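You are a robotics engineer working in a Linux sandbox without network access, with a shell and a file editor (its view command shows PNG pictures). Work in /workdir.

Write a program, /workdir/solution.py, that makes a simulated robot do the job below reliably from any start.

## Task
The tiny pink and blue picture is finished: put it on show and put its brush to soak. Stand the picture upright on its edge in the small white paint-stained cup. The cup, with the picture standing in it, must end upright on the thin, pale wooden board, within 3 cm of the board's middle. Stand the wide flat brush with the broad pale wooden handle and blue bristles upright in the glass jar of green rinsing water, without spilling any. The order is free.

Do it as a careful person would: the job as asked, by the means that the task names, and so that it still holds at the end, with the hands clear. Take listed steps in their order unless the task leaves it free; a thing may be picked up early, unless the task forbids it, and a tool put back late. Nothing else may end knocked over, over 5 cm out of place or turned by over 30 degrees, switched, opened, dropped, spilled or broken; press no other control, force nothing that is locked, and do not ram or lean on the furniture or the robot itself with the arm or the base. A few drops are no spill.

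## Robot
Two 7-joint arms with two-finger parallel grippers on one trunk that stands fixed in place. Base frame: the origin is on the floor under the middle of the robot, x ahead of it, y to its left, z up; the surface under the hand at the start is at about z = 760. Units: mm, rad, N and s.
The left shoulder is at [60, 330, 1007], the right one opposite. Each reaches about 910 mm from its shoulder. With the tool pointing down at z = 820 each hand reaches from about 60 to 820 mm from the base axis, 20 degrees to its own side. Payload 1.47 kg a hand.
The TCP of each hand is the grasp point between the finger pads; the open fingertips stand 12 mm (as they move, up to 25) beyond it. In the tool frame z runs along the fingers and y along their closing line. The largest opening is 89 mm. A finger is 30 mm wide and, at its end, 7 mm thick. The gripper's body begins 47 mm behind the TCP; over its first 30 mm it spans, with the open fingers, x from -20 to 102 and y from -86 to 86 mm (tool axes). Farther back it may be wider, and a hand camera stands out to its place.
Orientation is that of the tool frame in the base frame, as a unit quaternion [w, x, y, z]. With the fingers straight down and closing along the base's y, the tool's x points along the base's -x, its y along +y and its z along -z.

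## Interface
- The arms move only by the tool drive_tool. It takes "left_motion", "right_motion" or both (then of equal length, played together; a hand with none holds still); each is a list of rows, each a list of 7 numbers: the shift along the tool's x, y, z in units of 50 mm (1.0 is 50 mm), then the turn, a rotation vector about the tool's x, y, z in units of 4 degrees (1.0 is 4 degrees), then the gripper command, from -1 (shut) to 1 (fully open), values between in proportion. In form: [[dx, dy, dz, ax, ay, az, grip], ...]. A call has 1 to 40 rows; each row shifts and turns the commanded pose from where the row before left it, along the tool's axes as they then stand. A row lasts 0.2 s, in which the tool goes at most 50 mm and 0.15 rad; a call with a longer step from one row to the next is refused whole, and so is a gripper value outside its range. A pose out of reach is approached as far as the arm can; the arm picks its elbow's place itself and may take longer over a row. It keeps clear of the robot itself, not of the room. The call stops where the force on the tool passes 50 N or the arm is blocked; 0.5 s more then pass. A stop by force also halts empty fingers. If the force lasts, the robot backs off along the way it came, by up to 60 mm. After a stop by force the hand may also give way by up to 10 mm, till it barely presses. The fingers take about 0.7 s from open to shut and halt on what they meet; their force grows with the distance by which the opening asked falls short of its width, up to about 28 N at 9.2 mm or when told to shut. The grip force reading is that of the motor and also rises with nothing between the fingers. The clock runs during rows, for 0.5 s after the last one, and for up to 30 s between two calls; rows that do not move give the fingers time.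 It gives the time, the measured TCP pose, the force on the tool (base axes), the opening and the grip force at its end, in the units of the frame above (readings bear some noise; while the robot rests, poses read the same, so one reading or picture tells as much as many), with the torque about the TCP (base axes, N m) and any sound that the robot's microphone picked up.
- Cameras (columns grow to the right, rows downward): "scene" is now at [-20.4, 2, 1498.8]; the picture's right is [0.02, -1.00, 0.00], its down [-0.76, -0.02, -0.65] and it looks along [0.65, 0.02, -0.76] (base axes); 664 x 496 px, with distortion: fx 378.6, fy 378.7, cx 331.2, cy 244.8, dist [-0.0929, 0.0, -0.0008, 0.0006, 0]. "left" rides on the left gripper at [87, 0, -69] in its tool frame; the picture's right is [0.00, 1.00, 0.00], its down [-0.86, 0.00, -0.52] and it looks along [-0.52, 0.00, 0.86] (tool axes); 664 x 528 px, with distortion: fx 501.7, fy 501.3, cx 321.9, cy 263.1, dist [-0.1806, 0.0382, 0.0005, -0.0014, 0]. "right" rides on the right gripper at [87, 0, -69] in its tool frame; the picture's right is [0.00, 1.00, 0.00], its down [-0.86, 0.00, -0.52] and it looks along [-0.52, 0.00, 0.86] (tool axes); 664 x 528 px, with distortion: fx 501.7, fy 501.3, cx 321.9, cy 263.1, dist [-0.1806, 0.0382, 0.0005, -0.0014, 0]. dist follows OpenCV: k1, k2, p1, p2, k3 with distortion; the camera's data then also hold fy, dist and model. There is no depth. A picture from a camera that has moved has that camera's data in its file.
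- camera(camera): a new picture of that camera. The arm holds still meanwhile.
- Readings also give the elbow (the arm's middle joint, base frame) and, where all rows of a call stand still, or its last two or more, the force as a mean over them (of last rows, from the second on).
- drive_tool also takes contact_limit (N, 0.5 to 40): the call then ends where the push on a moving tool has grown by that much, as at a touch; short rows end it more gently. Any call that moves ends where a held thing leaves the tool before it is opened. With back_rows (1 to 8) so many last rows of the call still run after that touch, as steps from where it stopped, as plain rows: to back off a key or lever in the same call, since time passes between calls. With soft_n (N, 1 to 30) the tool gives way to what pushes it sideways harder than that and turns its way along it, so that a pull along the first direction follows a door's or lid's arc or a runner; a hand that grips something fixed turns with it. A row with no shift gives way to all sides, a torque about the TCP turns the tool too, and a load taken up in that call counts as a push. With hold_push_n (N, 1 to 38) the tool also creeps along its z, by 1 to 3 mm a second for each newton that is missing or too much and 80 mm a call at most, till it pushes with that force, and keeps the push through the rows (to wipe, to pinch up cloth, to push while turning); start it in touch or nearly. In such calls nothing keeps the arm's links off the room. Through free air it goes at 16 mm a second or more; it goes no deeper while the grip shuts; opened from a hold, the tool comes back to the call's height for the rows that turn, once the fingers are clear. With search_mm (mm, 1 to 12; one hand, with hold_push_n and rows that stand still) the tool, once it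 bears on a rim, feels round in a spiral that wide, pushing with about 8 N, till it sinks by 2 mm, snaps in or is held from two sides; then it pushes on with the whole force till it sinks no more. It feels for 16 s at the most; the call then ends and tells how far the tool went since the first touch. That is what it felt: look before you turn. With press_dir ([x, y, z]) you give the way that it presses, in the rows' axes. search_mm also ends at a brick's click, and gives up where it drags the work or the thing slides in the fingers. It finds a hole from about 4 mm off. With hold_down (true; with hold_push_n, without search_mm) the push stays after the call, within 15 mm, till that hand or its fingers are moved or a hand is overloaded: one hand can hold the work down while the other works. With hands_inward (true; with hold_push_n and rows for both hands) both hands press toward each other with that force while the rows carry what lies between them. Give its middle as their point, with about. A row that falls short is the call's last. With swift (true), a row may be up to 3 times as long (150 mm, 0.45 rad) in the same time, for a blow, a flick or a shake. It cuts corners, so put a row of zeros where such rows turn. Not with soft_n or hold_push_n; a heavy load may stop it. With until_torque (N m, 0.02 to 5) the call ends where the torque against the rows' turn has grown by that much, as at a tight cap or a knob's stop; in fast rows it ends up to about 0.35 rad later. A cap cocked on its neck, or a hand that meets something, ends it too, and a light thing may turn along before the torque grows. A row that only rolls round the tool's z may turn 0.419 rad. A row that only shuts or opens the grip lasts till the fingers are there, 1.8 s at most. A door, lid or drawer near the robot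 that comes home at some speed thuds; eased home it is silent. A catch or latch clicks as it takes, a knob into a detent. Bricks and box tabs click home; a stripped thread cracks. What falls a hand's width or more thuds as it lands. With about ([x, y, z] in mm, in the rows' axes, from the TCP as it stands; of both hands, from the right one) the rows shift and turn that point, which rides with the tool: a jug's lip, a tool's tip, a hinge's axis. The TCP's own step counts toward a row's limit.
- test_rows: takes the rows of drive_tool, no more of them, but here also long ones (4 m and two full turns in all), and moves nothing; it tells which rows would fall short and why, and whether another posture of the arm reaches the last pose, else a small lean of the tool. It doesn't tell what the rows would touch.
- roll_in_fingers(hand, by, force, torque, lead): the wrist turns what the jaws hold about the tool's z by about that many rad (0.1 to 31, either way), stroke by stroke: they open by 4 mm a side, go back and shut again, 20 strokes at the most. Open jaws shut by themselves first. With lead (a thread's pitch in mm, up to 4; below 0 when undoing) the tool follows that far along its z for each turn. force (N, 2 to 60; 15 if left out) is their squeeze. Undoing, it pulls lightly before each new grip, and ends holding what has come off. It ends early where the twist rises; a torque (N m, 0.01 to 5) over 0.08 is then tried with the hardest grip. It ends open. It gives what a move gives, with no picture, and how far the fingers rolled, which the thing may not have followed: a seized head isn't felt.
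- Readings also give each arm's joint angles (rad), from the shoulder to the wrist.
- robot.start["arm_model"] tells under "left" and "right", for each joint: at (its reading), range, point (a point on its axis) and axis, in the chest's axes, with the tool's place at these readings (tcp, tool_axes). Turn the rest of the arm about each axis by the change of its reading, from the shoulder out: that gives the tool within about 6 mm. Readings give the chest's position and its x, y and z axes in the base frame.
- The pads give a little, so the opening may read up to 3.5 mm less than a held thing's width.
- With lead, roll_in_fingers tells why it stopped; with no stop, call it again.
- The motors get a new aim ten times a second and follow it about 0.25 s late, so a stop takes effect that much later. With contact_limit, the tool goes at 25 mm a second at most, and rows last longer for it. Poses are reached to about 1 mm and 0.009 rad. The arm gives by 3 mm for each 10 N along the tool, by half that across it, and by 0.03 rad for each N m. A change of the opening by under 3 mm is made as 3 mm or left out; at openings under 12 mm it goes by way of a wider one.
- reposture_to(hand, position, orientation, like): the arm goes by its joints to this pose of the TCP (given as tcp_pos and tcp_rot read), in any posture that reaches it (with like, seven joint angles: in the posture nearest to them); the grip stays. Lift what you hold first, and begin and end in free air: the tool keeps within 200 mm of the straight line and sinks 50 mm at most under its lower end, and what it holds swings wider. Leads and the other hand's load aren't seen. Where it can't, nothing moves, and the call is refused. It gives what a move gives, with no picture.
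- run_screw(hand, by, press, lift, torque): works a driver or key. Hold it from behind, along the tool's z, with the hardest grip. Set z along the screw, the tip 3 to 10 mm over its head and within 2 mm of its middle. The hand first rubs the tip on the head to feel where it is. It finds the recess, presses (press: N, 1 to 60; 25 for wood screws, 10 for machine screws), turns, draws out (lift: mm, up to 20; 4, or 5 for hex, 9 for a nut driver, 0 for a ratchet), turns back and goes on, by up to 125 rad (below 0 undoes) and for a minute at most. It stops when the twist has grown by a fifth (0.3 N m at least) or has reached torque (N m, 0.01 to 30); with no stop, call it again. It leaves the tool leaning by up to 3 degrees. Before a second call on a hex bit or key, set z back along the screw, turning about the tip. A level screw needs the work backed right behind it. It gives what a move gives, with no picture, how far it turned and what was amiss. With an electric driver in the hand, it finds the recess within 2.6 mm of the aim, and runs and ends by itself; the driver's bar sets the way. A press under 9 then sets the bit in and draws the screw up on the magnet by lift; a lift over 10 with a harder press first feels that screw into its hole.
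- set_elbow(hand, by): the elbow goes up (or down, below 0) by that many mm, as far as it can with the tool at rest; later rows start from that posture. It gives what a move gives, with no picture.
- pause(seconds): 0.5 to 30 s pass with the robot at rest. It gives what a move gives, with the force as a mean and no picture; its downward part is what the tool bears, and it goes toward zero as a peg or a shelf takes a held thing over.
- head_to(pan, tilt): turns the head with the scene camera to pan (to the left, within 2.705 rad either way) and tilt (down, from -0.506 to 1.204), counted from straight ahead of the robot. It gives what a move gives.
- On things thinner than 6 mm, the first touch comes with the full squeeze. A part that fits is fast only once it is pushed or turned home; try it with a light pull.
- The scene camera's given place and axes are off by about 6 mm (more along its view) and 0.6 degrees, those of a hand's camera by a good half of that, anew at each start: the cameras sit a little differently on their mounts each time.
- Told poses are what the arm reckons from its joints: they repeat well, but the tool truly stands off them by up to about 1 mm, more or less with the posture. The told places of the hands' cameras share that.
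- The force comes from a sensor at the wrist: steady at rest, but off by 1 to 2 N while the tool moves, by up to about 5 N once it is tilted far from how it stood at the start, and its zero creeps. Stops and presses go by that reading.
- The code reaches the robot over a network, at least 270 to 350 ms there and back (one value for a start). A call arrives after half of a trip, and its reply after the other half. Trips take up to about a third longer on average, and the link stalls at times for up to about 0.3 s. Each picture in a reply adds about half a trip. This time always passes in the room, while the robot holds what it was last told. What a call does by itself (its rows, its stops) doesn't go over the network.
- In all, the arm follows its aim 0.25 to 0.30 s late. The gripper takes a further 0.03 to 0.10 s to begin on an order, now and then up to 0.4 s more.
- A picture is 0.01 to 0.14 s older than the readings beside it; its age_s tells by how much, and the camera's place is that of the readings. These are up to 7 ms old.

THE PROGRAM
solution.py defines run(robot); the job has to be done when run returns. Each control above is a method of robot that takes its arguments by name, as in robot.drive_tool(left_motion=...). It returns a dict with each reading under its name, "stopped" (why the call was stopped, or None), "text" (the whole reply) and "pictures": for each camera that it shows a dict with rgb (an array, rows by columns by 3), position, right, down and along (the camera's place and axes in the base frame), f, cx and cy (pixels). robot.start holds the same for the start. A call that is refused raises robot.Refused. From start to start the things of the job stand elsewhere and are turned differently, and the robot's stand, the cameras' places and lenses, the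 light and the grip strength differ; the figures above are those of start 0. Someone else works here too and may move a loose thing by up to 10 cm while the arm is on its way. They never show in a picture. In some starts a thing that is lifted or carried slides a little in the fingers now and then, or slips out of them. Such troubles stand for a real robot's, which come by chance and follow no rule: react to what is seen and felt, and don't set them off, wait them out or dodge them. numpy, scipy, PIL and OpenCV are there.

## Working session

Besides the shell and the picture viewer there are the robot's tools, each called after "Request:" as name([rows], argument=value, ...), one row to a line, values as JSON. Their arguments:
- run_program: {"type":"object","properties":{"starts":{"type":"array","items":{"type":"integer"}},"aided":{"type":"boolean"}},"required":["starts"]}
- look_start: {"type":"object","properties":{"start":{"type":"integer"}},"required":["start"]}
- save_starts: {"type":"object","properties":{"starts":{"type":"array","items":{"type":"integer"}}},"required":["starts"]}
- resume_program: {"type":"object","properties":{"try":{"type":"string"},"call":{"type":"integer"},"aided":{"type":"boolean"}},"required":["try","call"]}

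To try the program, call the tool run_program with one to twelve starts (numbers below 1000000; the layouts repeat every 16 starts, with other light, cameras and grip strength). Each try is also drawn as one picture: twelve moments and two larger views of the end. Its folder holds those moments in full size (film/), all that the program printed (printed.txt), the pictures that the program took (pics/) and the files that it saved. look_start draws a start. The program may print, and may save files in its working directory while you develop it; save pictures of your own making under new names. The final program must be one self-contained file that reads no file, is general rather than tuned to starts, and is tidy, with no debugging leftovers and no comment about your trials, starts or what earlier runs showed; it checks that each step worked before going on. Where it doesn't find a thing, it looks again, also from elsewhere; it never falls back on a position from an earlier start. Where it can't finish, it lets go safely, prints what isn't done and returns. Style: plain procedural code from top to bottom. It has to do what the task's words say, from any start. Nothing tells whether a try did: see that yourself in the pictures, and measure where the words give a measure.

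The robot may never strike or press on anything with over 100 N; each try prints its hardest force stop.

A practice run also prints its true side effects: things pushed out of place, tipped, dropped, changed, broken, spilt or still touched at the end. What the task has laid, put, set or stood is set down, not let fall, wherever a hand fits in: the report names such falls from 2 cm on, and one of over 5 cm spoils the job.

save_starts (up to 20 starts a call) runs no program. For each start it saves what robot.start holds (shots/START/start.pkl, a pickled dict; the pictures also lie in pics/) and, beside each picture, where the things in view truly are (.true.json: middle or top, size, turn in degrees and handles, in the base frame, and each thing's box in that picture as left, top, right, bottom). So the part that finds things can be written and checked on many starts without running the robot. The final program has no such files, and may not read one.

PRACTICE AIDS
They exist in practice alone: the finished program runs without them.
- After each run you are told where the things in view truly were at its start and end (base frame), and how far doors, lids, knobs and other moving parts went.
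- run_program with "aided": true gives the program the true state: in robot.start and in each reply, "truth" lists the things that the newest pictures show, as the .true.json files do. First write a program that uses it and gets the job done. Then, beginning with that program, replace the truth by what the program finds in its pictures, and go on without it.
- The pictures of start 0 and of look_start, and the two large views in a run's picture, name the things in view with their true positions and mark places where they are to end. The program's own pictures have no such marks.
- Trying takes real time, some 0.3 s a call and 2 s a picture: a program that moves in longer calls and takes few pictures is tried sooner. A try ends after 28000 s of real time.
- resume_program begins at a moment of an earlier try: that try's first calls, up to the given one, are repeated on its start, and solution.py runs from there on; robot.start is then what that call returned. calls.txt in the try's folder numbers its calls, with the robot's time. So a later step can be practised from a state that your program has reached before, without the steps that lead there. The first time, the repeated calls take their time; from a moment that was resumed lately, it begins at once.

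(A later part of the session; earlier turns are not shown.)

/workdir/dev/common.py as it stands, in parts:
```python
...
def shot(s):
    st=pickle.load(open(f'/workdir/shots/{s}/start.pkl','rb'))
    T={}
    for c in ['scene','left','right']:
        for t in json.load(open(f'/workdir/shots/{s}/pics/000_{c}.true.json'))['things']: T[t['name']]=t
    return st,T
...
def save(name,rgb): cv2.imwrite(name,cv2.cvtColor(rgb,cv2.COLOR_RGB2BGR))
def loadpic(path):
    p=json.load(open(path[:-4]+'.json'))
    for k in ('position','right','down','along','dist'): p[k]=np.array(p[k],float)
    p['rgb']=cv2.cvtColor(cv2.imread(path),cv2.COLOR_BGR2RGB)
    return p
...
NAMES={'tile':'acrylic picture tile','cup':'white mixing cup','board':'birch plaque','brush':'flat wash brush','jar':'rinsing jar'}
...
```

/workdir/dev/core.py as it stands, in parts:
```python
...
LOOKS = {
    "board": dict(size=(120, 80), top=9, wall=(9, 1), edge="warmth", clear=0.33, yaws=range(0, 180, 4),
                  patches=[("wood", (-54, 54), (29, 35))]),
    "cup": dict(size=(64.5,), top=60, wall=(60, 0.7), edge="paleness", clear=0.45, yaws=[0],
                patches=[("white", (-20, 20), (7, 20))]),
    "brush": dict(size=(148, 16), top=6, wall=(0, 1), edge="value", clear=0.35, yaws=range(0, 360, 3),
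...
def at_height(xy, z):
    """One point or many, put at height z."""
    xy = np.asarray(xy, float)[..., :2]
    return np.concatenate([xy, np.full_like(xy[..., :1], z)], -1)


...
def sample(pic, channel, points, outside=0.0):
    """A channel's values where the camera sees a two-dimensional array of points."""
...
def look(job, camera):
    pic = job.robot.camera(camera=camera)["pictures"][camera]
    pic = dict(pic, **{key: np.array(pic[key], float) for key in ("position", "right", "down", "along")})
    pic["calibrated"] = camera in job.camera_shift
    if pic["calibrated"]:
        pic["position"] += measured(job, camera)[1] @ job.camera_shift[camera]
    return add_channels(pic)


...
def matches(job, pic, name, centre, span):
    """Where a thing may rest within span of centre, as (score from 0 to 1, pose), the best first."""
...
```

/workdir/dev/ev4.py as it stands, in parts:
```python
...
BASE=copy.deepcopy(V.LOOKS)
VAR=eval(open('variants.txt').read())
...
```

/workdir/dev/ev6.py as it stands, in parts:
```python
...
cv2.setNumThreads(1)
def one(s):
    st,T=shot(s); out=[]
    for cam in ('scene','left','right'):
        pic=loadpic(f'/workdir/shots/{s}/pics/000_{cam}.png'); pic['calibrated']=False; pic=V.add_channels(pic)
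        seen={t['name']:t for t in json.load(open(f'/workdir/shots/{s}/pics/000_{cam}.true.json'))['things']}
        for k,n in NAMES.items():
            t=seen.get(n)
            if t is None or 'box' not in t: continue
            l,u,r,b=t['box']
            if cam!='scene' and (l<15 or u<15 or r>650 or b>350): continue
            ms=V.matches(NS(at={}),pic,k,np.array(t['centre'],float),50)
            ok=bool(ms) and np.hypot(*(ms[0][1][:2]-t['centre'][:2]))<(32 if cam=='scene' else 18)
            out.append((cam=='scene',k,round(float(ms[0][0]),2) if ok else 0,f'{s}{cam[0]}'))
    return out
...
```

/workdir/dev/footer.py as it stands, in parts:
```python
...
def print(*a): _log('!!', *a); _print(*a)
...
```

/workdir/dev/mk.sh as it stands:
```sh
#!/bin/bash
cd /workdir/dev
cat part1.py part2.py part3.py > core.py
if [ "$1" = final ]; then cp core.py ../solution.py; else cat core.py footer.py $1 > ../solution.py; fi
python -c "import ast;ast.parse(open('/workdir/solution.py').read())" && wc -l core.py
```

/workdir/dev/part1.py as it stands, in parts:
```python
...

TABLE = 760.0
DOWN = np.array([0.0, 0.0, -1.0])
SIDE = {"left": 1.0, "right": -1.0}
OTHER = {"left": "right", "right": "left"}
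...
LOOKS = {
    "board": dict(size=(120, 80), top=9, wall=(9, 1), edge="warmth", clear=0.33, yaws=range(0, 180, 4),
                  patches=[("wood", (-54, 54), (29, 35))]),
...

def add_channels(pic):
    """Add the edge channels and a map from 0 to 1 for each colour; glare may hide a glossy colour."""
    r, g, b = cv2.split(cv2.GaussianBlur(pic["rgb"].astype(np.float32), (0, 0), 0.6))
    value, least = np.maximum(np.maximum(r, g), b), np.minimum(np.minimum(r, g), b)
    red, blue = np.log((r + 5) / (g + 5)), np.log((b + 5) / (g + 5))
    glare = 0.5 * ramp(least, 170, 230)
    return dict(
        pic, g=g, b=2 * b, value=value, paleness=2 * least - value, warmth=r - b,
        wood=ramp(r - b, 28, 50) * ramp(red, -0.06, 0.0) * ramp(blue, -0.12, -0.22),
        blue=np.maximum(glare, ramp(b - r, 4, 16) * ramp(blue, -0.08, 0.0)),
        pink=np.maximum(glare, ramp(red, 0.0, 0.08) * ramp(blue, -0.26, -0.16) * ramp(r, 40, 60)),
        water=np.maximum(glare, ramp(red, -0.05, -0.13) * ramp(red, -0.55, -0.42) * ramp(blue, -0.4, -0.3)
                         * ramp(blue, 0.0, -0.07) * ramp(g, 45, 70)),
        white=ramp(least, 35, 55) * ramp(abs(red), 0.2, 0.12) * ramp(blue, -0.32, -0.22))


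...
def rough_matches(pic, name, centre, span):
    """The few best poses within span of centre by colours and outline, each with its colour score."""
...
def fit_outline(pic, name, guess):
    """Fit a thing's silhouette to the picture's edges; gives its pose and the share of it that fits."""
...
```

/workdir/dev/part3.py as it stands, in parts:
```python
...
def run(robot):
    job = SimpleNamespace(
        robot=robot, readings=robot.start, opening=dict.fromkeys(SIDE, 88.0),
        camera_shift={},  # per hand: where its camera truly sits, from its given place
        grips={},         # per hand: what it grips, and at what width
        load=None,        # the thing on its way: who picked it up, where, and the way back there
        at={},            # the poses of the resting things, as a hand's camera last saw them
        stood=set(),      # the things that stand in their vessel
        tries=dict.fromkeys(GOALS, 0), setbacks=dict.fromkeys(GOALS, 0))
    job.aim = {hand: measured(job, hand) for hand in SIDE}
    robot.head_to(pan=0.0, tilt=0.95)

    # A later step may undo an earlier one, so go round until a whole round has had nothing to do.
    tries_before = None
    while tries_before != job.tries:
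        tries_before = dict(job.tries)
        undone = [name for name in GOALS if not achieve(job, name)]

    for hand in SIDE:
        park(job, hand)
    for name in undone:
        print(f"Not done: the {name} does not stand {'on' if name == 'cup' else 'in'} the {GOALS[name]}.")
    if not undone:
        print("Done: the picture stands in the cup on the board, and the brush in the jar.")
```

View /workdir/dev/m1.png

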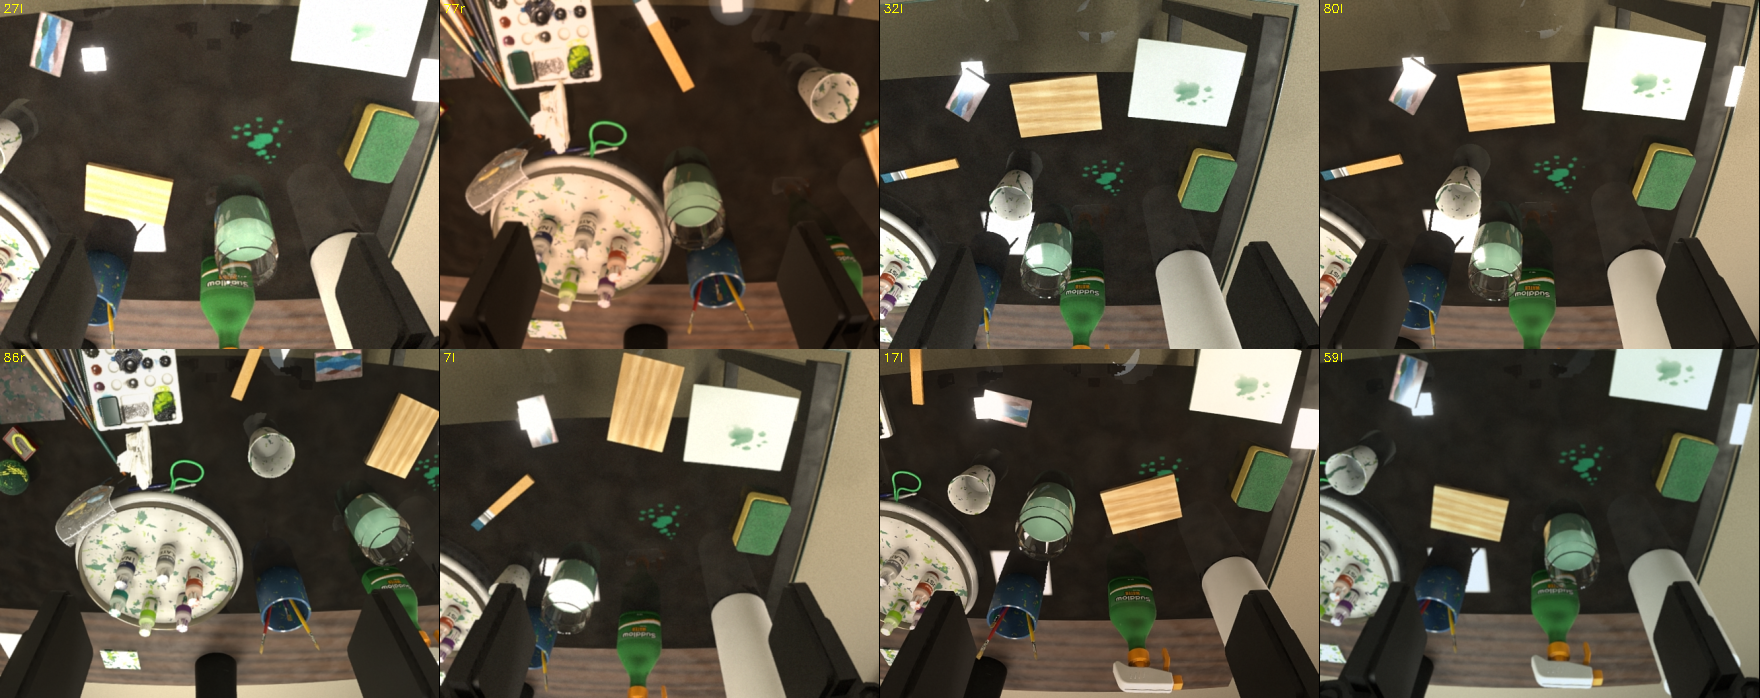

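```bash
cd /workdir/dev; cat > col2.py <<'E'
from common import *
import core as V
rows=[]
for s in range(96):
    st,T=shot(s)
    for cam in ('scene','left','right'):
        pic=loadpic(f'/workdir/shots/{s}/pics/000_{cam}.png'); rgb=cv2.GaussianBlur(pic['rgb'].astype(np.float32),(0,0),1.5)
        for i,c in enumerate('rgb'): pic[c]=np.ascontiguousarray(rgb[...,i])
        px=rgb.reshape(-1,3); v=px.max(1); lo,hi=np.percentile(v,[5,30]); d=px[(v>=lo)&(v<=hi)].mean(0)
        seen={t['name']:t for t in json.load(open(f'/workdir/shots/{s}/pics/000_{cam}.true.json'))['things']}
        r={'n':f'{s}{cam[0]}','dark':d}
        for k in ('cup','board','jar'):
            t=seen.get(NAMES[k])
            if t is None or 'box' not in t: continue
            l,u,rr,b=t['box']
            if cam!='scene' and (l<15 or u<15 or rr>650 or b>350): continue
            g=np.dstack(np.mgrid[-18:19:2,-18:19:2]).astype(float); P=V.at_height(g+t['centre'][:2],760+V.LOOKS[k]['top'])
            r[k]=np.array([np.median(V.sample(pic,c,P)) for c in 'rgb'])
        rows.append(r)
pickle.dump(rows,open('col2.pkl','wb'))
ch=lambda c:np.log((c[[0,2]]+5)/(c[1]+5))
np.set_printoptions(precision=3,suppress=True)
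for grp in ('s','lr'):
    R=[r for r in rows if r['n'][-1] in grp]
    D=np.array([ch(r['dark']) for r in R]); print(grp,'dark',D.mean(0),D.std(0),D.min(0),D.max(0),'level',np.percentile([r['dark'][1] for r in R],[0,50,100]))
    for k in ('cup','board','jar'):
        X=np.array([ch(r['dark']) for r in R if k in r and r[k].max()<245]); Y=np.array([ch(r[k]) for r in R if k in r and r[k].max()<245])
        print('  ',k,len(X),Y.mean(0),'sd',Y.std(0),'slope',[round(np.polyfit(X[:,i],Y[:,i],1)[0],2) for i in (0,1)],'after',(Y-X).std(0),'range',(Y-X+D.mean(0)).min(0),(Y-X+D.mean(0)).max(0))
print([(r['n'],r['board'].round().tolist()) for r in sorted([r for r in rows if 'board' in r],key=lambda r:-r['board'][2])[:6]])
print([(r['n'],r['dark'].round().tolist(),r.get('cup',np.zeros(1)).round().tolist()) for r in sorted(rows,key=lambda r:ch(r['dark'])[1]-ch(r['dark'])[0])[:4]])
E
python col2.py
```

```text
s dark [ 0.037 -0.139] [0.031 0.034] [-0.072 -0.221] [ 0.104 -0.043] level [20.616 45.85  61.477]
   cup 96 [-0.002 -0.11 ] sd [0.028 0.025] slope [np.float64(0.82), np.float64(0.64)] after [0.013 0.017] range [-0.036 -0.143] [ 0.032 -0.057]
   board 96 [ 0.188 -0.408] sd [0.03  0.034] slope [np.float64(0.92), np.float64(0.9)] after [0.009 0.016] range [ 0.168 -0.443] [ 0.213 -0.368]
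   jar 91 [-0.252 -0.197] sd [0.038 0.033] slope [np.float64(0.98), np.float64(0.67)] after [0.026 0.027] range [-0.283 -0.23 ] [-0.032  0.016]
lr dark [ 0.08  -0.162] [0.035 0.037] [-0.03  -0.334] [ 0.288 -0.037] level [20.949 30.819 46.49 ]
   cup 130 [ 0.008 -0.106] sd [0.032 0.027] slope [np.float64(0.83), np.float64(0.68)] after [0.011 0.016] range [-0.021 -0.155] [ 0.038 -0.06 ]
   board 66 [ 0.172 -0.384] sd [0.029 0.032] slope [np.float64(0.75), np.float64(0.77)] after [0.019 0.018] range [ 0.111 -0.426] [ 0.209 -0.326]
   jar 39 [-0.243 -0.182] sd [0.031 0.03 ] slope [np.float64(0.89), np.float64(0.72)] after [0.009 0.013] range [-0.261 -0.212] [-0.223 -0.153]
[('27l', [254.0, 254.0, 185.0]), ('46r', [253.0, 221.0, 159.0]), ('53r', [254.0, 224.0, 157.0]), ('91l', [254.0, 229.0, 157.0]), ('37r', [254.0, 223.0, 155.0]), ('52r', [254.0, 227.0, 154.0])]
[('77r', [39.0, 28.0, 18.0], [166.0, 137.0, 106.0]), ('84r', [33.0, 29.0, 22.0], [141.0, 136.0, 118.0]), ('41r', [27.0, 22.0, 17.0], [113.0, 105.0, 91.0]), ('17l', [32.0, 27.0, 20.0], [134.0, 124.0, 106.0])]
```

```bash
cd /workdir/dev; python - <<'E'
p=open('part1.py').read()
p=p.replace('''def add_channels(pic):
    """Add the edge channels and a map from 0 to 1 for each colour; glare may hide a glossy colour."""
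    r, g, b = cv2.split(cv2.GaussianBlur(pic["rgb"].astype(np.float32), (0, 0), 0.6))
''','''def white_balance(pic):
    """Gains that undo a camera's colour cast, from a picture whose dark parts are the table."""
    pixels = cv2.GaussianBlur(pic["rgb"].astype(np.float32), (0, 0), 1.5).reshape(-1, 3)
    value = pixels.max(1)
    low, high = np.percentile(value, (5, 30))
    dark = pixels[(value >= low) & (value <= high)].mean(0) + 5
    return (TABLE_TINT * dark[1] / dark) ** 0.85


def add_channels(pic, gains):
    """Add the edge channels and a map from 0 to 1 for each colour; glare may hide a glossy colour."""
    r, g, b = cv2.split(cv2.GaussianBlur((pic["rgb"] * gains).astype(np.float32), (0, 0), 0.6))
''')
p=p.replace('''TABLE = 760.0
''','''TABLE = 760.0
TABLE_TINT = np.array([1.07, 1.0, 0.855])
''')
open('part1.py','w').write(p)
p=open('part2.py').read()
p=p.replace('return add_channels(pic)','return add_channels(pic, job.gains[camera])')
open('part2.py','w').write(p)
p=open('part3.py').read()
p=p.replace('''    job.aim = {hand''','''    job.gains = {camera: white_balance(pic) for camera, pic in robot.start["pictures"].items()}
    job.aim = {hand''')
open('part3.py','w').write(p)
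p=open('ev6.py').read().replace("V.add_channels(pic)","V.add_channels(pic,V.white_balance(pic))"); open('ev6.py','w').write(p)
for f in ('ev4.py','ev5.py'):
    p=open(f).read().replace("V.add_channels(pic)","V.add_channels(pic,V.white_balance(loadpic(d+'/pics/000_'+l['cam']+'.png')))"); open(f,'w').write(p)
E
./mk.sh; python ev6.py; python - <<'E'
from common import *
import core as V
st,T=shot(27); print(list(st['pictures']), type(st['pictures']['left']['rgb']), st['pictures']['left']['rgb'].dtype)
pic=loadpic('/workdir/shots/27/pics/000_left.png'); pic['calibrated']=False; g=V.white_balance(pic); print(g); pic=V.add_channels(pic,g)
c=np.array([*T[NAMES['board']]['centre'][:2],769.])
print(c,T[NAMES['board']]['yaw'])
for p,col in V.rough_matches(pic,'board',c,50): print(p.round(1),col,V.fit_outline(pic,'board',p))
save('m1.png',np.hstack([pic['rgb'],np.dstack([(pic['wood']*255).astype(np.uint8)]*3)])[150:420])
E
```

```text
814 core.py
(False, 'board') 88 med 0.98 0:27l 0.26:85l 0.35:21l 0.35:21r 0.4:27r 0.5:69l 0.52:11l 0.52:17l 0.52:37l
(False, 'brush') 69 med 1.0 0.71:20r 0.76:68r 0.86:18l 0.92:72l 0.97:3l 0.97:51l 0.97:8l 1.0:0r 1.0:12r
(False, 'cup') 130 med 0.86 0.34:32l 0.41:12r 0.43:80l 0.43:86r 0.52:66r 0.53:28r 0.54:90r 0.56:2r 0.56:58r
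(False, 'jar') 39 med 0.63 0.37:38r 0.41:17l 0.43:52l 0.44:38l 0.44:86l 0.48:13r 0.52:20r 0.52:36r 0.53:52r
(False, 'tile') 93 med 0.89 0.38:49l 0.4:17l 0.41:7l 0.42:18l 0.47:81l 0.54:53l 0.54:65l 0.56:71l 0.58:47l
(True, 'board') 96 med 1.0 0.47:65s 0.5:85s 0.52:2s 0.56:83s 0.56:91s 0.64:11s 0.69:13s 0.69:30s 0.71:29s
(True, 'brush') 96 med 1.0 0.42:72s 0.43:24s 0.44:88s 0.44:8s 0.47:40s 0.53:56s 0.54:3s 0.57:35s 0.57:67s
(True, 'cup') 96 med 0.82 0.28:84s 0.29:36s 0.29:4s 0.34:12s 0.34:20s 0.37:25s 0.39:68s 0.41:15s 0.42:52s
(True, 'jar') 96 med 0.8 0.13:85s 0.31:20s 0.33:69s 0.36:61s 0.37:36s 0.43:93s 0.47:84s 0.5:13s 0.53:4s
(True, 'tile') 96 med 0.97 0.65:26s 0.66:79s 0.71:63s 0.73:16s 0.76:15s 0.82:24s 0.82:61s 0.83:48s 0.84:13s
['scene', 'right', 'left'] <class 'numpy.ndarray'> uint8
[0.95737582 1.         1.02170043]
[558. -13. 769.] 76.0
[554.   -5.  769.    1.3] 0.4794825315475464 (array([552.82140164,  -9.97604421, 770.22455793,   1.25071038]), np.float64(0.34210526315789475))
[560.   17.  769.    1.3] 0.408353716135025 (array([565.83460134,  15.07916983, 765.50580108,   1.25088488]), np.float64(0.21052631578947367))
[546.  -37.  769.    1.3] 0.3832365572452545 (array([544.62036977, -36.44237425, 766.87809779,   1.18929666]), np.float64(0.19736842105263158))
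[566.   37.  769.    1.3] 0.33693647384643555 (array([574.03794785,  34.88759309, 763.362619  ,   1.31891724]), np.float64(0.21052631578947367))
[566.  -39.  769.    2.9] 0.2667304575443268 (array([573.32710135, -37.80449775, 769.17460567,   2.89719002]), np.float64(0.3684210526315789))
[540.   19.  769.    2.8] 0.2794598340988159 (array([541.5519247 ,  15.96843227, 769.48142685,   2.86890086]), np.float64(0.2894736842105263))
[576.    9.  769.    2.9] 0.2787071764469147 (array([583.22835169,   4.95138795, 770.18406792,   2.90669155]), np.float64(0.3815789473684211))
[526.  -29.  769.    2.9] 0.3076949417591095 (array([526.08551231, -23.77120893, 768.35839593,   2.81333844]), np.float64(0.25))
```

```bash
cd /workdir/dev; python - <<'E'
p=open('part1.py').read()
p=p.replace('''    r, g, b = cv2.split(cv2.GaussianBlur((pic["rgb"] * gains).astype(np.float32), (0, 0), 0.6))
''','''    balanced = np.where(pic["rgb"] < 250, np.minimum(pic["rgb"] * gains, 255), 255)
    r, g, b = cv2.split(cv2.GaussianBlur(balanced.astype(np.float32), (0, 0), 0.6))
''')
open('part1.py','w').write(p)
p=open('ev6.py').read()
p=p.replace("            ms=V.matches(NS(at={}),pic,k,np.array(t['centre'],float),50)\n","            if VAR and k not in VAR: continue\n            for vi,v in enumerate(VAR.get(k,[{}])):\n             V.LOOKS[k]={**BASE[k],**v}; ms=V.matches(NS(at={}),pic,k,np.array(t['centre'],float),50)\n")
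p=p.replace("            ok=bool","             ok=bool").replace("            out.append((cam=='scene',k,","             out.append((cam=='scene',(k,vi),")
p=p.replace("def one(s):","import copy\nBASE=copy.deepcopy(V.LOOKS); VAR=eval(open('variants.txt').read()) if sys.argv[1:] else {}\ndef one(s):")
open('ev6.py','w').write(p)
E
./mk.sh; sed -i 's/warmth=r - b,/warmth=r - b, w1=1.4*r-b, w2=2*r-b,/' core.py; cat > variants.txt <<'E'
{'board':[{}, {'edge':'w1'}, {'edge':'w2'}, {'edge':'w1','wall':(0,1)}]}
E
python ev6.py v; python ev4.py 011 012 013 | cut -c1-170
```

```text
815 core.py
(False, ('board', 0)) 88 med 0.95 0:27l 0.26:85l 0.35:21l 0.44:21r 0.45:27r 0.47:37r 0.49:5l 0.52:11l 0.52:37l
(False, ('board', 1)) 88 med 1.0 0.43:21r 0.5:27l 0.52:11l 0.52:17l 0.52:20r 0.52:21l 0.52:33l 0.52:37l 0.52:43l
(False, ('board', 2)) 88 med 1.0 0.4:27l 0.52:11l 0.52:17l 0.52:20r 0.52:21l 0.52:33l 0.52:37l 0.52:43l 0.52:49l
(False, ('board', 3)) 88 med 1.0 0.65:27l 0.75:21r 0.89:53r 0.95:27r 0.97:43r 0.97:64r 0.97:69r 0.99:52r 0.99:85l
(True, ('board', 0)) 96 med 1.0 0.47:65s 0.5:85s 0.52:2s 0.52:91s 0.56:83s 0.64:11s 0.69:13s 0.69:30s 0.71:29s
(True, ('board', 1)) 96 med 0.97 0.5:2s 0.5:59s 0.52:17s 0.52:21s 0.52:65s 0.52:83s 0.52:85s 0.52:91s 0.54:84s
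(True, ('board', 2)) 96 med 0.95 0.49:59s 0.49:83s 0.5:32s 0.52:17s 0.52:65s 0.52:85s 0.52:91s 0.56:49s 0.56:5s
(True, ('board', 3)) 96 med 1.0 0.78:28s 0.82:77s 0.93:15s 0.97:43s 1.0:0s 1.0:10s 1.0:11s 1.0:12s 1.0:13s
('board', 'close_look', 0) 53 score med 0.39 min 0.33 011/9:48 | err med 1.2 max [(3.6, '011/9:48'), (3.4, '011/10:43')] rival 0.20
('board', 'close_look', 1) 53 score med 0.39 min 0.30 012/15:18 | err med 1.3 max [(4.4, '011/9:48'), (3.9, '011/10:43')] rival 0.20
('board', 'close_look', 2) 53 score med 0.38 min 0.31 011/9:48 | err med 2.1 max [(4.5, '011/9:48'), (4.0, '011/10:43')] rival 0.20
('board', 'close_look', 3) 53 score med 0.45 min 0.34 011/9:19 | err med 0.8 max [(2.6, '011/9:48'), (2.4, '011/9:1')] rival 0.19
('board', 'close_look_b', 0) 7 score med 0.36 min 0.31 011/10:28 | err med 0.9 max [(2.6, '011/9:28'), (1.6, '011/10:28')] rival 0.12
('board', 'close_look_b', 1) 7 score med 0.35 min 0.31 012/15:24 | err med 1.0 max [(4.4, '011/9:28'), (2.2, '011/10:28')] rival 0.11
('board', 'close_look_b', 2) 7 score med 0.37 min 0.28 012/15:24 | err med 1.4 max [(4.6, '011/9:28'), (2.4, '011/10:28')] rival 0.14
('board', 'close_look_b', 3) 7 score med 0.38 min 0.34 012/15:24 | err med 0.6 max [(2.3, '011/9:28'), (1.1, '012/13:24')] rival 0.11
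('board', 'close_look_c', 0) 11 score med 0.92 min 0.52 011/10:12 | err med 1.2 max [(2.6, '011/9:13'), (1.7, '013/28:35')] rival 0.19
('board', 'close_look_c', 1) 11 score med 0.97 min 0.52 011/10:18 | err med 1.1 max [(2.7, '011/9:13'), (1.7, '013/28:35')] rival 0.19
('board', 'close_look_c', 2) 11 score med 0.89 min 0.52 013/19:28 | err med 1.0 max [(2.9, '011/9:13'), (1.8, '013/28:35')] rival 0.19
('board', 'close_look_c', 3) 11 score med 1.00 min 0.78 012/12:13 | err med 1.0 max [(1.8, '011/9:13'), (1.4, '011/10:12')] rival 0.19
('board', 'confirm_b', 0) 14 score med 0.32 min 0.19 012/15:26 | err med 0.9 max [(3.0, '011/9:30'), (2.9, '011/9:29')] rival 0.00
('board', 'confirm_b', 1) 14 score med 0.34 min 0.20 012/15:26 | err med 1.0 max [(3.8, '011/9:30'), (3.6, '011/9:29')] rival 0.12
('board', 'confirm_b', 2) 14 score med 0.34 min 0.25 012/15:26 | err med 1.1 max [(4.2, '011/9:30'), (3.9, '011/9:29')] rival 0.12
('board', 'confirm_b', 3) 14 score med 0.34 min 0.20 012/15:26 | err med 0.8 max [(2.4, '011/9:30'), (2.3, '011/9:29')] rival 0.11
('board', 'confirm_c', 0) 10 score med 0.35 min 0.28 011/5:15 | err med 1.4 max [(4.2, '011/10:21'), (2.9, '011/5:15')] rival 0.14
('board', 'confirm_c', 1) 10 score med 0.36 min 0.28 012/15:15 | err med 2.0 max [(4.1, '011/10:21'), (3.0, '011/5:15')] rival 0.22
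('board', 'confirm_c', 2) 10 score med 0.37 min 0.28 011/5:15 | err med 2.1 max [(4.2, '011/10:21'), (3.0, '011/5:15')] rival 0.22
('board', 'confirm_c', 3) 10 score med 0.39 min 0.28 012/15:15 | err med 1.0 max [(2.0, '013/19:31'), (1.6, '013/28:38')] rival 0.22
('board', 'stands_inside', 0) 18 score med 0.41 min 0.35 012/13:43 | err med 1.2 max [(3.1, '011/10:45'), (3.1, '011/10:32')] rival 0.00
('board', 'stands_inside', 1) 18 score med 0.41 min 0.31 012/15:45 | err med 1.8 max [(3.5, '011/10:45'), (3.4, '011/10:32')] rival 0.10
('board', 'stands_inside', 2) 18 score med 0.40 min 0.35 012/15:45 | err med 2.4 max [(3.6, '011/10:45'), (3.5, '011/10:32')] rival 0.11
('board', 'stands_inside', 3) 18 score med 0.45 min 0.38 012/13:43 | err med 0.8 max [(1.9, '011/9:51'), (1.5, '013/16:38')] rival 0.10
```

```bash
cd /workdir/dev; sed -i 's/warmth=r - b,/warmth=1.4 * r - b,/; s/top=9, wall=(9, 1)/top=9, wall=(0, 1)/' part1.py; ./mk.sh; timeout 550 python ev5.py 011 012 013 | cut -c1-220
```

```text
815 core.py
(False, 'board', 'false') 9 med 0.12 [(0.12, '013/19:8', [442.0, -43.0]), (0.13, '011/10:8', [277.0, -91.0]), (0.13, '011/5:20', [522.0, 11.0]), (0.16, '011/10:10', [278.0, 145.0])] 
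(False, 'brush', 'false') 2 med 0.16 [(0.15, '013/28:2', [399.0, -102.0]), (0.16, '011/5:30', [590.0, 350.0])] 
(False, 'cup', 'false') 37 med 0.13 [(0.17, '011/9:26', [313.0, -234.0]), (0.18, '011/9:14', [579.0, 165.0]), (0.21, '011/9:24', [333.0, -228.0]), (0.22, '011/8:38', [615.0, -10.0])] 
(False, 'jar', 'false') 5 med 0.11 [(0.11, '012/15:12', [456.0, 340.0]), (0.11, '012/15:28', [341.0, 318.0]), (0.12, '011/5:10', [383.0, -189.0]), (0.14, '011/9:2', [577.0, 170.0])] 
(False, 'tile', 'false') 2 med 0.18 [(0.11, '012/13:40', [350.0, 286.0]), (0.18, '013/19:28', [553.0, -48.0])] 
(True, 'board', 'false') 36 med 0.12 [(0.17, '012/13:29', [459.0, 235.0]), (0.18, '012/13:19', [460.0, 236.0]), (0.18, '012/13:39', [458.0, 235.0]), (0.2, '012/13:16', [460.0, 236.0])] 
(True, 'board', 'true') 95 med 0.53 [(0.32, '012/15:19', 0), (0.32, '012/15:29', 0), (0.32, '012/15:39', 0), (0.32, '012/15:43', 0)] Counter({0: 95})
(True, 'brush', 'false') 15 med 0.24 [(0.25, '013/28:31', [346.0, -329.0]), (0.27, '013/28:39', [345.0, -329.0]), (0.29, '013/28:18', [346.0, -329.0]), (0.29, '013/28:42', [346.0, -328.0])] 
(True, 'brush', 'true') 42 med 1.0 [(0.44, '011/8:16', 0), (0.45, '011/8:19', 0), (0.45, '011/8:25', 0), (0.47, '011/8:0', 0)] Counter({0: 42})
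(True, 'cup', 'false') 91 med 0.22 [(0.37, '011/8:42', [584.0, -109.0]), (0.37, '011/8:44', [583.0, -110.0]), (0.39, '011/8:30', [583.0, -109.0]), (0.43, '011/8:39', [582.0, -109.0])] 
(True, 'cup', 'true') 95 med 0.35 [(0.0, '011/8:39', -1), (0.0, '011/8:42', -1), (0.0, '012/15:27', -1), (0.0, '012/15:29', -1)] Counter({0: 74, -1: 18, 1: 3})
(True, 'jar', 'false') 75 med 0.13 [(0.28, '011/5:27', [546.0, 349.0]), (0.29, '011/5:25', [546.0, 349.0]), (0.3, '011/5:19', [546.0, 349.0]), (0.33, '011/5:35', [546.0, 349.0])] 
(True, 'jar', 'true') 95 med 0.55 [(0.13, '012/13:39', 1), (0.13, '012/13:42', 1), (0.14, '012/13:37', 0), (0.14, '012/13:44', 1)] Counter({0: 92, 1: 3})
(True, 'tile', 'false') 13 med 0.11 [(0.12, '011/9:33', [638.0, -89.0]), (0.12, '011/9:47', [637.0, -89.0]), (0.12, '011/9:50', [637.0, -89.0]), (0.12, '011/9:52', [637.0, -89.0])] 
(True, 'tile', 'true') 33 med 0.98 [(0.69, '013/16:0', 0), (0.73, '013/16:17', 0), (0.74, '013/16:19', 0), (0.89, '012/15:0', 0)] Counter({0: 33})
```

Request:
run_program(starts=[77,27,18,20,23,30], aided=true)

```text
start 77: the program ran to its end; ended at 341 s after 141 calls; force stops 0; side effects: none; picture: runs/016_start77/film.png
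truly, at the start (base frame, mm): acrylic picture tile middle [254.0, 119.0, 762.0], turned 20.0 degrees; white mixing cup middle [402.0, 89.0, 790.0], turned -117.0 degrees; birch plaque middle [500.0, 249.0, 764.0], turned 36.0 degrees; flat wash brush middle [348.0, -123.0, 763.0], turned -151.0 degrees; rinsing jar middle [566.0, -77.0, 812.0], turned -109.0 degrees; water mister trigger middle [700.0, 221.0, 940.0], turned to -0.0 degrees (shut 0.0, open 20.0); slate bottle cap middle [612.0, -234.0, 857.0], turned -110.0 degrees; frosted mixing slab middle [320.0, 330.0, 763.0], turned -95.0 degrees; sponge middle [470.0, 380.0, 776.0]; crumpled paper wad middle [447.0, -276.0, 780.0], turned -90.0 degrees; green yarn loop middle [485.0, -204.0, 765.0]; water mister middle [700.0, 190.0, 872.0], turned -90.0 degrees; paint palette middle [314.0, -271.0, 765.0], turned -86.0 degrees; kitchen roll middle [690.0, 380.0, 875.0], turned -90.0 degrees; rust bottle cap middle [662.0, -189.0, 857.0], turned -170.0 degrees; slate paint bottle middle [612.0, -234.0, 821.0], turned -110.0 degrees
truly, at the end (base frame, mm): acrylic picture tile middle [503.0, 253.0, 808.0], turned -100.0 degrees; white mixing cup middle [502.0, 252.0, 799.0], turned -91.0 degrees; birch plaque middle [500.0, 249.0, 764.0], turned 36.0 degrees; flat wash brush middle [545.0, -87.0, 838.0], turned 27.0 degrees; rinsing jar middle [566.0, -77.0, 812.0], turned -109.0 degrees; unfinished landscape painting middle [305.0, -575.0, 766.0], turned -93.0 degrees; grey mixing plate middle [345.0, -435.0, 760.0], turned -90.0 degrees; cream liner brush middle [324.0, -399.0, 764.0], turned 32.0 degrees; yellow yarn scrap middle [420.0, -452.0, 776.0]; blue flat brush middle [295.0, -390.0, 771.0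], turned 24.0 degrees; birch spotter brush middle [317.0, -385.0, 765.0], turned 26.0 degrees; red lead box middle [422.0, -459.0, 767.0], turned -143.0 degrees; amber round brush middle [305.0, -382.0, 764.0], turned 26.0 degrees; black rigger brush middle [304.0, -367.0, 769.0], turned 19.0 degrees; black long brush middle [288.0, -374.0, 763.0], turned 19.0 degrees; green yarn ball middle [473.0, -482.0, 783.0]
truly, parts that move: water mister trigger turns from 0 (shut) to 20 (open) degrees: -0 at the start, -0 to -0 on the way, -0 at the end
Done: the picture stands in the cup on the board, and the brush in the jar.

start 27: the program ran to its end; ended at 432 s after 179 calls; force stops 0; side effects: none; picture: runs/016_start27/film.png
truly, at the start (base frame, mm): acrylic picture tile middle [345.0, -81.0, 762.0], turned -151.0 degrees; white mixing cup middle [461.0, -176.0, 790.0], turned -30.0 degrees; birch plaque middle [558.0, -13.0, 764.0], turned 76.0 degrees; flat wash brush middle [247.0, -140.0, 763.0], turned -81.0 degrees; rinsing jar middle [598.0, 153.0, 812.0], turned -115.0 degrees; water mister trigger middle [700.0, 171.0, 940.0], turned to -0.0 degrees (shut 0.0, open 20.0); frosted mixing slab middle [320.0, 280.0, 763.0], turned -95.0 degrees; paint palette middle [314.0, -321.0, 765.0], turned -86.0 degrees; sponge middle [470.0, 330.0, 776.0]; crumpled paper wad middle [447.0, -326.0, 780.0], turned -90.0 degrees; water mister middle [700.0, 140.0, 872.0], turned -90.0 degrees; slate bottle cap middle [612.0, -284.0, 857.0], turned -110.0 degrees; green yarn loop middle [485.0, -254.0, 765.0]; green round brush middle [313.0, -388.0, 763.0], turned 4.0 degrees; teal filbert brush middle [409.0, -382.0, 766.0],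 turned 25.0 degrees; slate blue brush middle [302.0, -410.0, 763.0], turned 14.0 degrees
truly, at the end (base frame, mm): acrylic picture tile middle [560.0, -10.0, 808.0], turned -57.0 degrees; white mixing cup middle [560.0, -11.0, 799.0], turned -23.0 degrees; birch plaque middle [558.0, -13.0, 764.0], turned 76.0 degrees; flat wash brush middle [576.0, 161.0, 838.0], turned -18.0 degrees; rinsing jar middle [598.0, 153.0, 812.0], turned -115.0 degrees; blue flat brush middle [295.0, -440.0, 771.0], turned 24.0 degrees; cream liner brush middle [324.0, -449.0, 764.0], turned 32.0 degrees; grey mixing plate middle [345.0, -485.0, 760.0], turned -90.0 degrees; birch spotter brush middle [317.0, -435.0, 765.0], turned 26.0 degrees; amber round brush middle [305.0, -432.0, 764.0], turned 26.0 degrees; black rigger brush middle [304.0, -417.0, 769.0], turned 19.0 degrees; yellow yarn scrap middle [420.0, -502.0, 776.0]; black long brush middle [288.0, -424.0, 763.0], turned 19.0 degrees; unfinished landscape painting middle [305.0, -625.0, 766.0], turned -93.0 degrees; slate blue brush middle [302.0, -410.0, 763.0], turned 14.0 degrees; red lead box middle [422.0, -509.0, 767.0], turned -143.0 degrees
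truly, parts that move: water mister trigger turns from 0 (shut) to 20 (open) degrees: -0 at the start, -0 to -0 on the way, -0 at the end
Setback: the left hand did not get hold of the tile
Setback: the tile has slipped in the left hand
Done: the picture stands in the cup on the board, and the brush in the jar.

start 18: the program ran to its end; ended at 391 s after 167 calls; force stops 0; side effects: none; picture: runs/016_start18/film.png
truly, at the start (base frame, mm): acrylic picture tile middle [324.0, 23.0, 762.0], turned 59.0 degrees; white mixing cup middle [413.0, -18.0, 790.0], turned -5.0 degrees; birch plaque middle [462.0, 242.0, 764.0], turned -176.0 degrees; flat wash brush middle [352.0, -87.0, 763.0], turned -10.0 degrees; rinsing jar middle [540.0, 51.0, 812.0], turned 67.0 degrees; crumpled paper wad middle [447.0, -226.0, 780.0], turned -90.0 degrees; slate bottle cap middle [612.0, -184.0, 857.0], turned -110.0 degrees; green yarn loop middle [485.0, -154.0, 765.0]; paint palette middle [314.0, -221.0, 765.0], turned -86.0 degrees; teal filbert brush middle [409.0, -282.0, 766.0], turned 25.0 degrees; blue pencil middle [506.0, -213.0, 763.0], turned 98.0 degrees; navy bottle cap middle [625.0, -251.0, 857.0], turned -50.0 degrees; grey crochet hook middle [514.0, -203.0, 763.0], turned 101.0 degrees; slate paint bottle middle [612.0, -184.0, 821.0], turned -110.0 degrees; rust bottle cap middle [662.0, -139.0, 857.0], turned -170.0 degrees; green round brush middle [313.0, -288.0, 763.0], turned 4.0 degrees
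truly, at the end (base frame, mm): acrylic picture tile middle [472.0, 237.0, 807.0], turned 65.0 degrees; white mixing cup middle [462.0, 239.0, 799.0], turned 27.0 degrees; birch plaque middle [462.0, 242.0, 764.0], turned -176.0 degrees; flat wash brush middle [520.0, 63.0, 838.0], turned -31.0 degrees; rinsing jar middle [540.0, 51.0, 812.0], turned 67.0 degrees; unfinished landscape painting middle [305.0, -525.0, 766.0], turned -93.0 degrees; small test panel middle [285.0, -650.0, 762.0], turned -98.0 degrees; frosted mixing slab middle [320.0, 380.0, 763.0], turned -95.0 degrees; yellow yarn scrap middle [420.0, -402.0, 776.0]; grey mixing plate middle [345.0, -385.0, 760.0], turned -90.0 degrees; cream liner brush middle [324.0, -349.0, 764.0], turned 32.0 degrees; red lead box middle [422.0, -409.0, 767.0], turned -143.0 degrees; green yarn ball middle [473.0, -432.0, 783.0]; blue flat brush middle [295.0, -340.0, 771.0], turned 24.0 degrees; sponge middle [470.0, 430.0, 776.0]; birch spotter brush middle [317.0, -335.0, 765.0], turned 26.0 degrees
truly, parts that move: water mister trigger turns from 0 (shut) to 20 (open) degrees: -0 at the start, -0 to -0 on the way, -0 at the end
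Setback: the tile is no longer in its place
Done: the picture stands in the cup on the board, and the brush in the jar.

start 20: the program ran to its end; ended at 348 s after 141 calls; force stops 0; side effects: none; picture: runs/016_start20/film.png
truly, at the start (base frame, mm): acrylic picture tile middle [353.0, 96.0, 762.0], turned -124.0 degrees; white mixing cup middle [631.0, -64.0, 790.0], turned 97.0 degrees; birch plaque middle [517.0, 120.0, 764.0], turned -54.0 degrees; flat wash brush middle [361.0, -115.0, 763.0], turned 141.0 degrees; rinsing jar middle [500.0, -65.0, 812.0], turned -75.0 degrees; frosted mixing slab middle [420.0, 330.0, 763.0], turned -95.0 degrees; paint palette middle [414.0, -271.0, 765.0], turned -86.0 degrees; green round brush middle [413.0, -338.0, 763.0], turned 4.0 degrees; black detail brush middle [355.0, -351.0, 762.0], turned 8.0 degrees
truly, at the end (base frame, mm): acrylic picture tile middle [516.0, 117.0, 808.0], turned -115.0 degrees; white mixing cup middle [516.0, 118.0, 799.0], turned 117.0 degrees; birch plaque middle [517.0, 120.0, 764.0], turned -54.0 degrees; flat wash brush middle [482.0, -50.0, 838.0], turned -42.0 degrees; rinsing jar middle [500.0, -65.0, 812.0], turned -75.0 degrees; unfinished landscape painting middle [405.0, -575.0, 766.0], turned -93.0 degrees; blue flat brush middle [395.0, -390.0, 771.0], turned 24.0 degrees; cream liner brush middle [424.0, -399.0, 764.0], turned 32.0 degrees; birch spotter brush middle [417.0, -385.0, 765.0], turned 26.0 degrees; black long brush middle [388.0, -374.0, 763.0], turned 19.0 degrees; amber round brush middle [405.0, -382.0, 764.0], turned 26.0 degrees; black rigger brush middle [404.0, -367.0, 769.0], turned 19.0 degrees; grey mixing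 plate middle [445.0, -435.0, 760.0], turned -90.0 degrees; silver shader brush middle [376.0, -357.0, 764.0], turned 12.0 degrees; black detail brush middle [355.0, -351.0, 762.0], turned 8.0 degrees; slate blue brush middle [402.0, -360.0, 763.0], turned 14.0 degrees
truly, parts that move: water mister trigger turns from 0 (shut) to 20 (open) degrees: -0 at the start, -0 to -0 on the way, -0 at the end
Done: the picture stands in the cup on the board, and the brush in the jar.

start 23: the program ran to its end; ended at 355 s after 149 calls; force stops 0; side effects: none; picture: runs/016_start23/film.png
truly, at the start (base frame, mm): acrylic picture tile middle [358.0, 44.0, 762.0], turned 64.0 degrees; white mixing cup middle [639.0, -45.0, 790.0], turned 97.0 degrees; birch plaque middle [336.0, 194.0, 764.0], turned 167.0 degrees; flat wash brush middle [489.0, -40.0, 763.0], turned -53.0 degrees; rinsing jar middle [639.0, 66.0, 812.0], turned 139.0 degrees; paint palette middle [364.0, -271.0, 765.0], turned -86.0 degrees; crumpled paper wad middle [497.0, -276.0, 780.0], turned -90.0 degrees; green yarn loop middle [535.0, -204.0, 765.0]; slate bottle cap middle [662.0, -234.0, 857.0], turned -110.0 degrees; frosted mixing slab middle [370.0, 330.0, 763.0], turned -95.0 degrees; water mister trigger middle [750.0, 221.0, 940.0], turned to -0.0 degrees (shut 0.0, open 20.0); green round brush middle [363.0, -338.0, 763.0], turned 4.0 degrees
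truly, at the end (base frame, mm): acrylic picture tile middle [336.0, 192.0, 808.0], turned 64.0 degrees; white mixing cup middle [335.0, 192.0, 799.0], turned 133.0 degrees; birch plaque middle [336.0, 194.0, 764.0], turned 167.0 degrees; flat wash brush middle [617.0, 72.0, 838.0], turned -26.0 degrees; rinsing jar middle [639.0, 66.0, 812.0], turned 139.0 degrees; unfinished landscape painting middle [355.0, -575.0, 766.0], turned -93.0 degrees; cream liner brush middle [374.0, -399.0, 764.0], turned 32.0 degrees; blue flat brush middle [345.0, -390.0, 771.0], turned 24.0 degrees; grey mixing plate middle [395.0, -435.0, 760.0], turned -90.0 degrees; birch spotter brush middle [367.0, -385.0, 765.0], turned 26.0 degrees; amber round brush middle [355.0, -382.0, 764.0], turned 26.0 degrees; black rigger brush middle [354.0, -367.0, 769.0], turned 19.0 degrees; black long brush middle [338.0, -374.0, 763.0], turned 19.0 degrees; silver shader brush middle [326.0, -357.0, 764.0], turned 12.0 degrees; yellow yarn scrap middle [470.0, -452.0, 776.0]; slate blue brush middle [352.0, -360.0, 763.0], turned 14.0 degrees
truly, parts that move: water mister trigger turns from 0 (shut) to 20 (open) degrees: -0 at the start, -0 to -0 on the way, -0 at the end
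Done: the picture stands in the cup on the board, and the brush in the jar.

start 30: the program ran to its end; ended at 334 s after 142 calls; force stops 0; side effects: none; picture: runs/016_start30/film.png
truly, at the start (base frame, mm): acrylic picture tile middle [233.0, -11.0, 762.0], turned -15.0 degrees; white mixing cup middle [450.0, 127.0, 790.0], turned 116.0 degrees; birch plaque middle [385.0, -76.0, 764.0], turned 104.0 degrees; flat wash brush middle [365.0, -179.0, 763.0], turned 7.0 degrees; rinsing jar middle [571.0, 106.0, 812.0], turned -152.0 degrees; crumpled paper wad middle [447.0, -276.0, 780.0], turned -90.0 degrees; green yarn loop middle [485.0, -204.0, 765.0]; slate bottle cap middle [612.0, -234.0, 857.0], turned -110.0 degrees; paint palette middle [314.0, -271.0, 765.0], turned -86.0 degrees; frosted mixing slab middle [320.0, 330.0, 763.0], turned -95.0 degrees; blue pencil middle [506.0, -263.0, 763.0], turned 98.0 degrees; grey crochet hook middle [514.0, -253.0, 763.0], turned 101.0 degrees; teal filbert brush middle [409.0, -332.0, 766.0], turned 25.0 degrees; slate paint bottle middle [612.0, -234.0, 821.0], turned -110.0 degrees; rust bottle cap middle [662.0, -189.0, 857.0], turned -170.0 degrees; water mister trigger middle [700.0, 221.0, 940.0], turned to -0.0 degrees (shut 0.0, open 20.0)
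truly, at the end (base frame, mm): acrylic picture tile middle [387.0, -78.0, 808.0], turned -53.0 degrees; white mixing cup middle [387.0, -77.0, 799.0], turned 93.0 degrees; birch plaque middle [385.0, -76.0, 764.0], turned 104.0 degrees; flat wash brush middle [549.0, 114.0, 838.0], turned -23.0 degrees; rinsing jar middle [571.0, 106.0, 812.0], turned -152.0 degrees; unfinished landscape painting middle [305.0, -575.0, 766.0], turned -93.0 degrees; grey mixing plate middle [345.0, -435.0, 760.0], turned -90.0 degrees; cream liner brush middle [324.0, -399.0, 764.0], turned 32.0 degrees; yellow yarn scrap middle [420.0, -452.0, 776.0]; blue flat brush middle [295.0, -390.0, 771.0], turned 24.0 degrees; birch spotter brush middle [317.0, -385.0, 765.0], turned 26.0 degrees; red lead box middle [423.0, -459.0, 767.0], turned -143.0 degrees; amber round brush middle [305.0, -381.0, 764.0], turned 26.0 degrees; black rigger brush middle [304.0, -367.0, 769.0], turned 19.0 degrees; black long brush middle [288.0, -374.0, 763.0], turned 19.0 degrees; green yarn ball middle [473.0, -482.0, 783.0]
truly, parts that move: water mister trigger turns from 0 (shut) to 20 (open) degrees: -0 at the start, -0 to -0 on the way, -0 at the end
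Done: the picture stands in the cup on the board, and the brush in the jar.
```

```bash
cd /workdir/dev; python summ.py 014 | cut -c1-350; python summ.py 014 -s | grep -v '^01\|scene' | cut -c1-150
```

```text
(no output)
```

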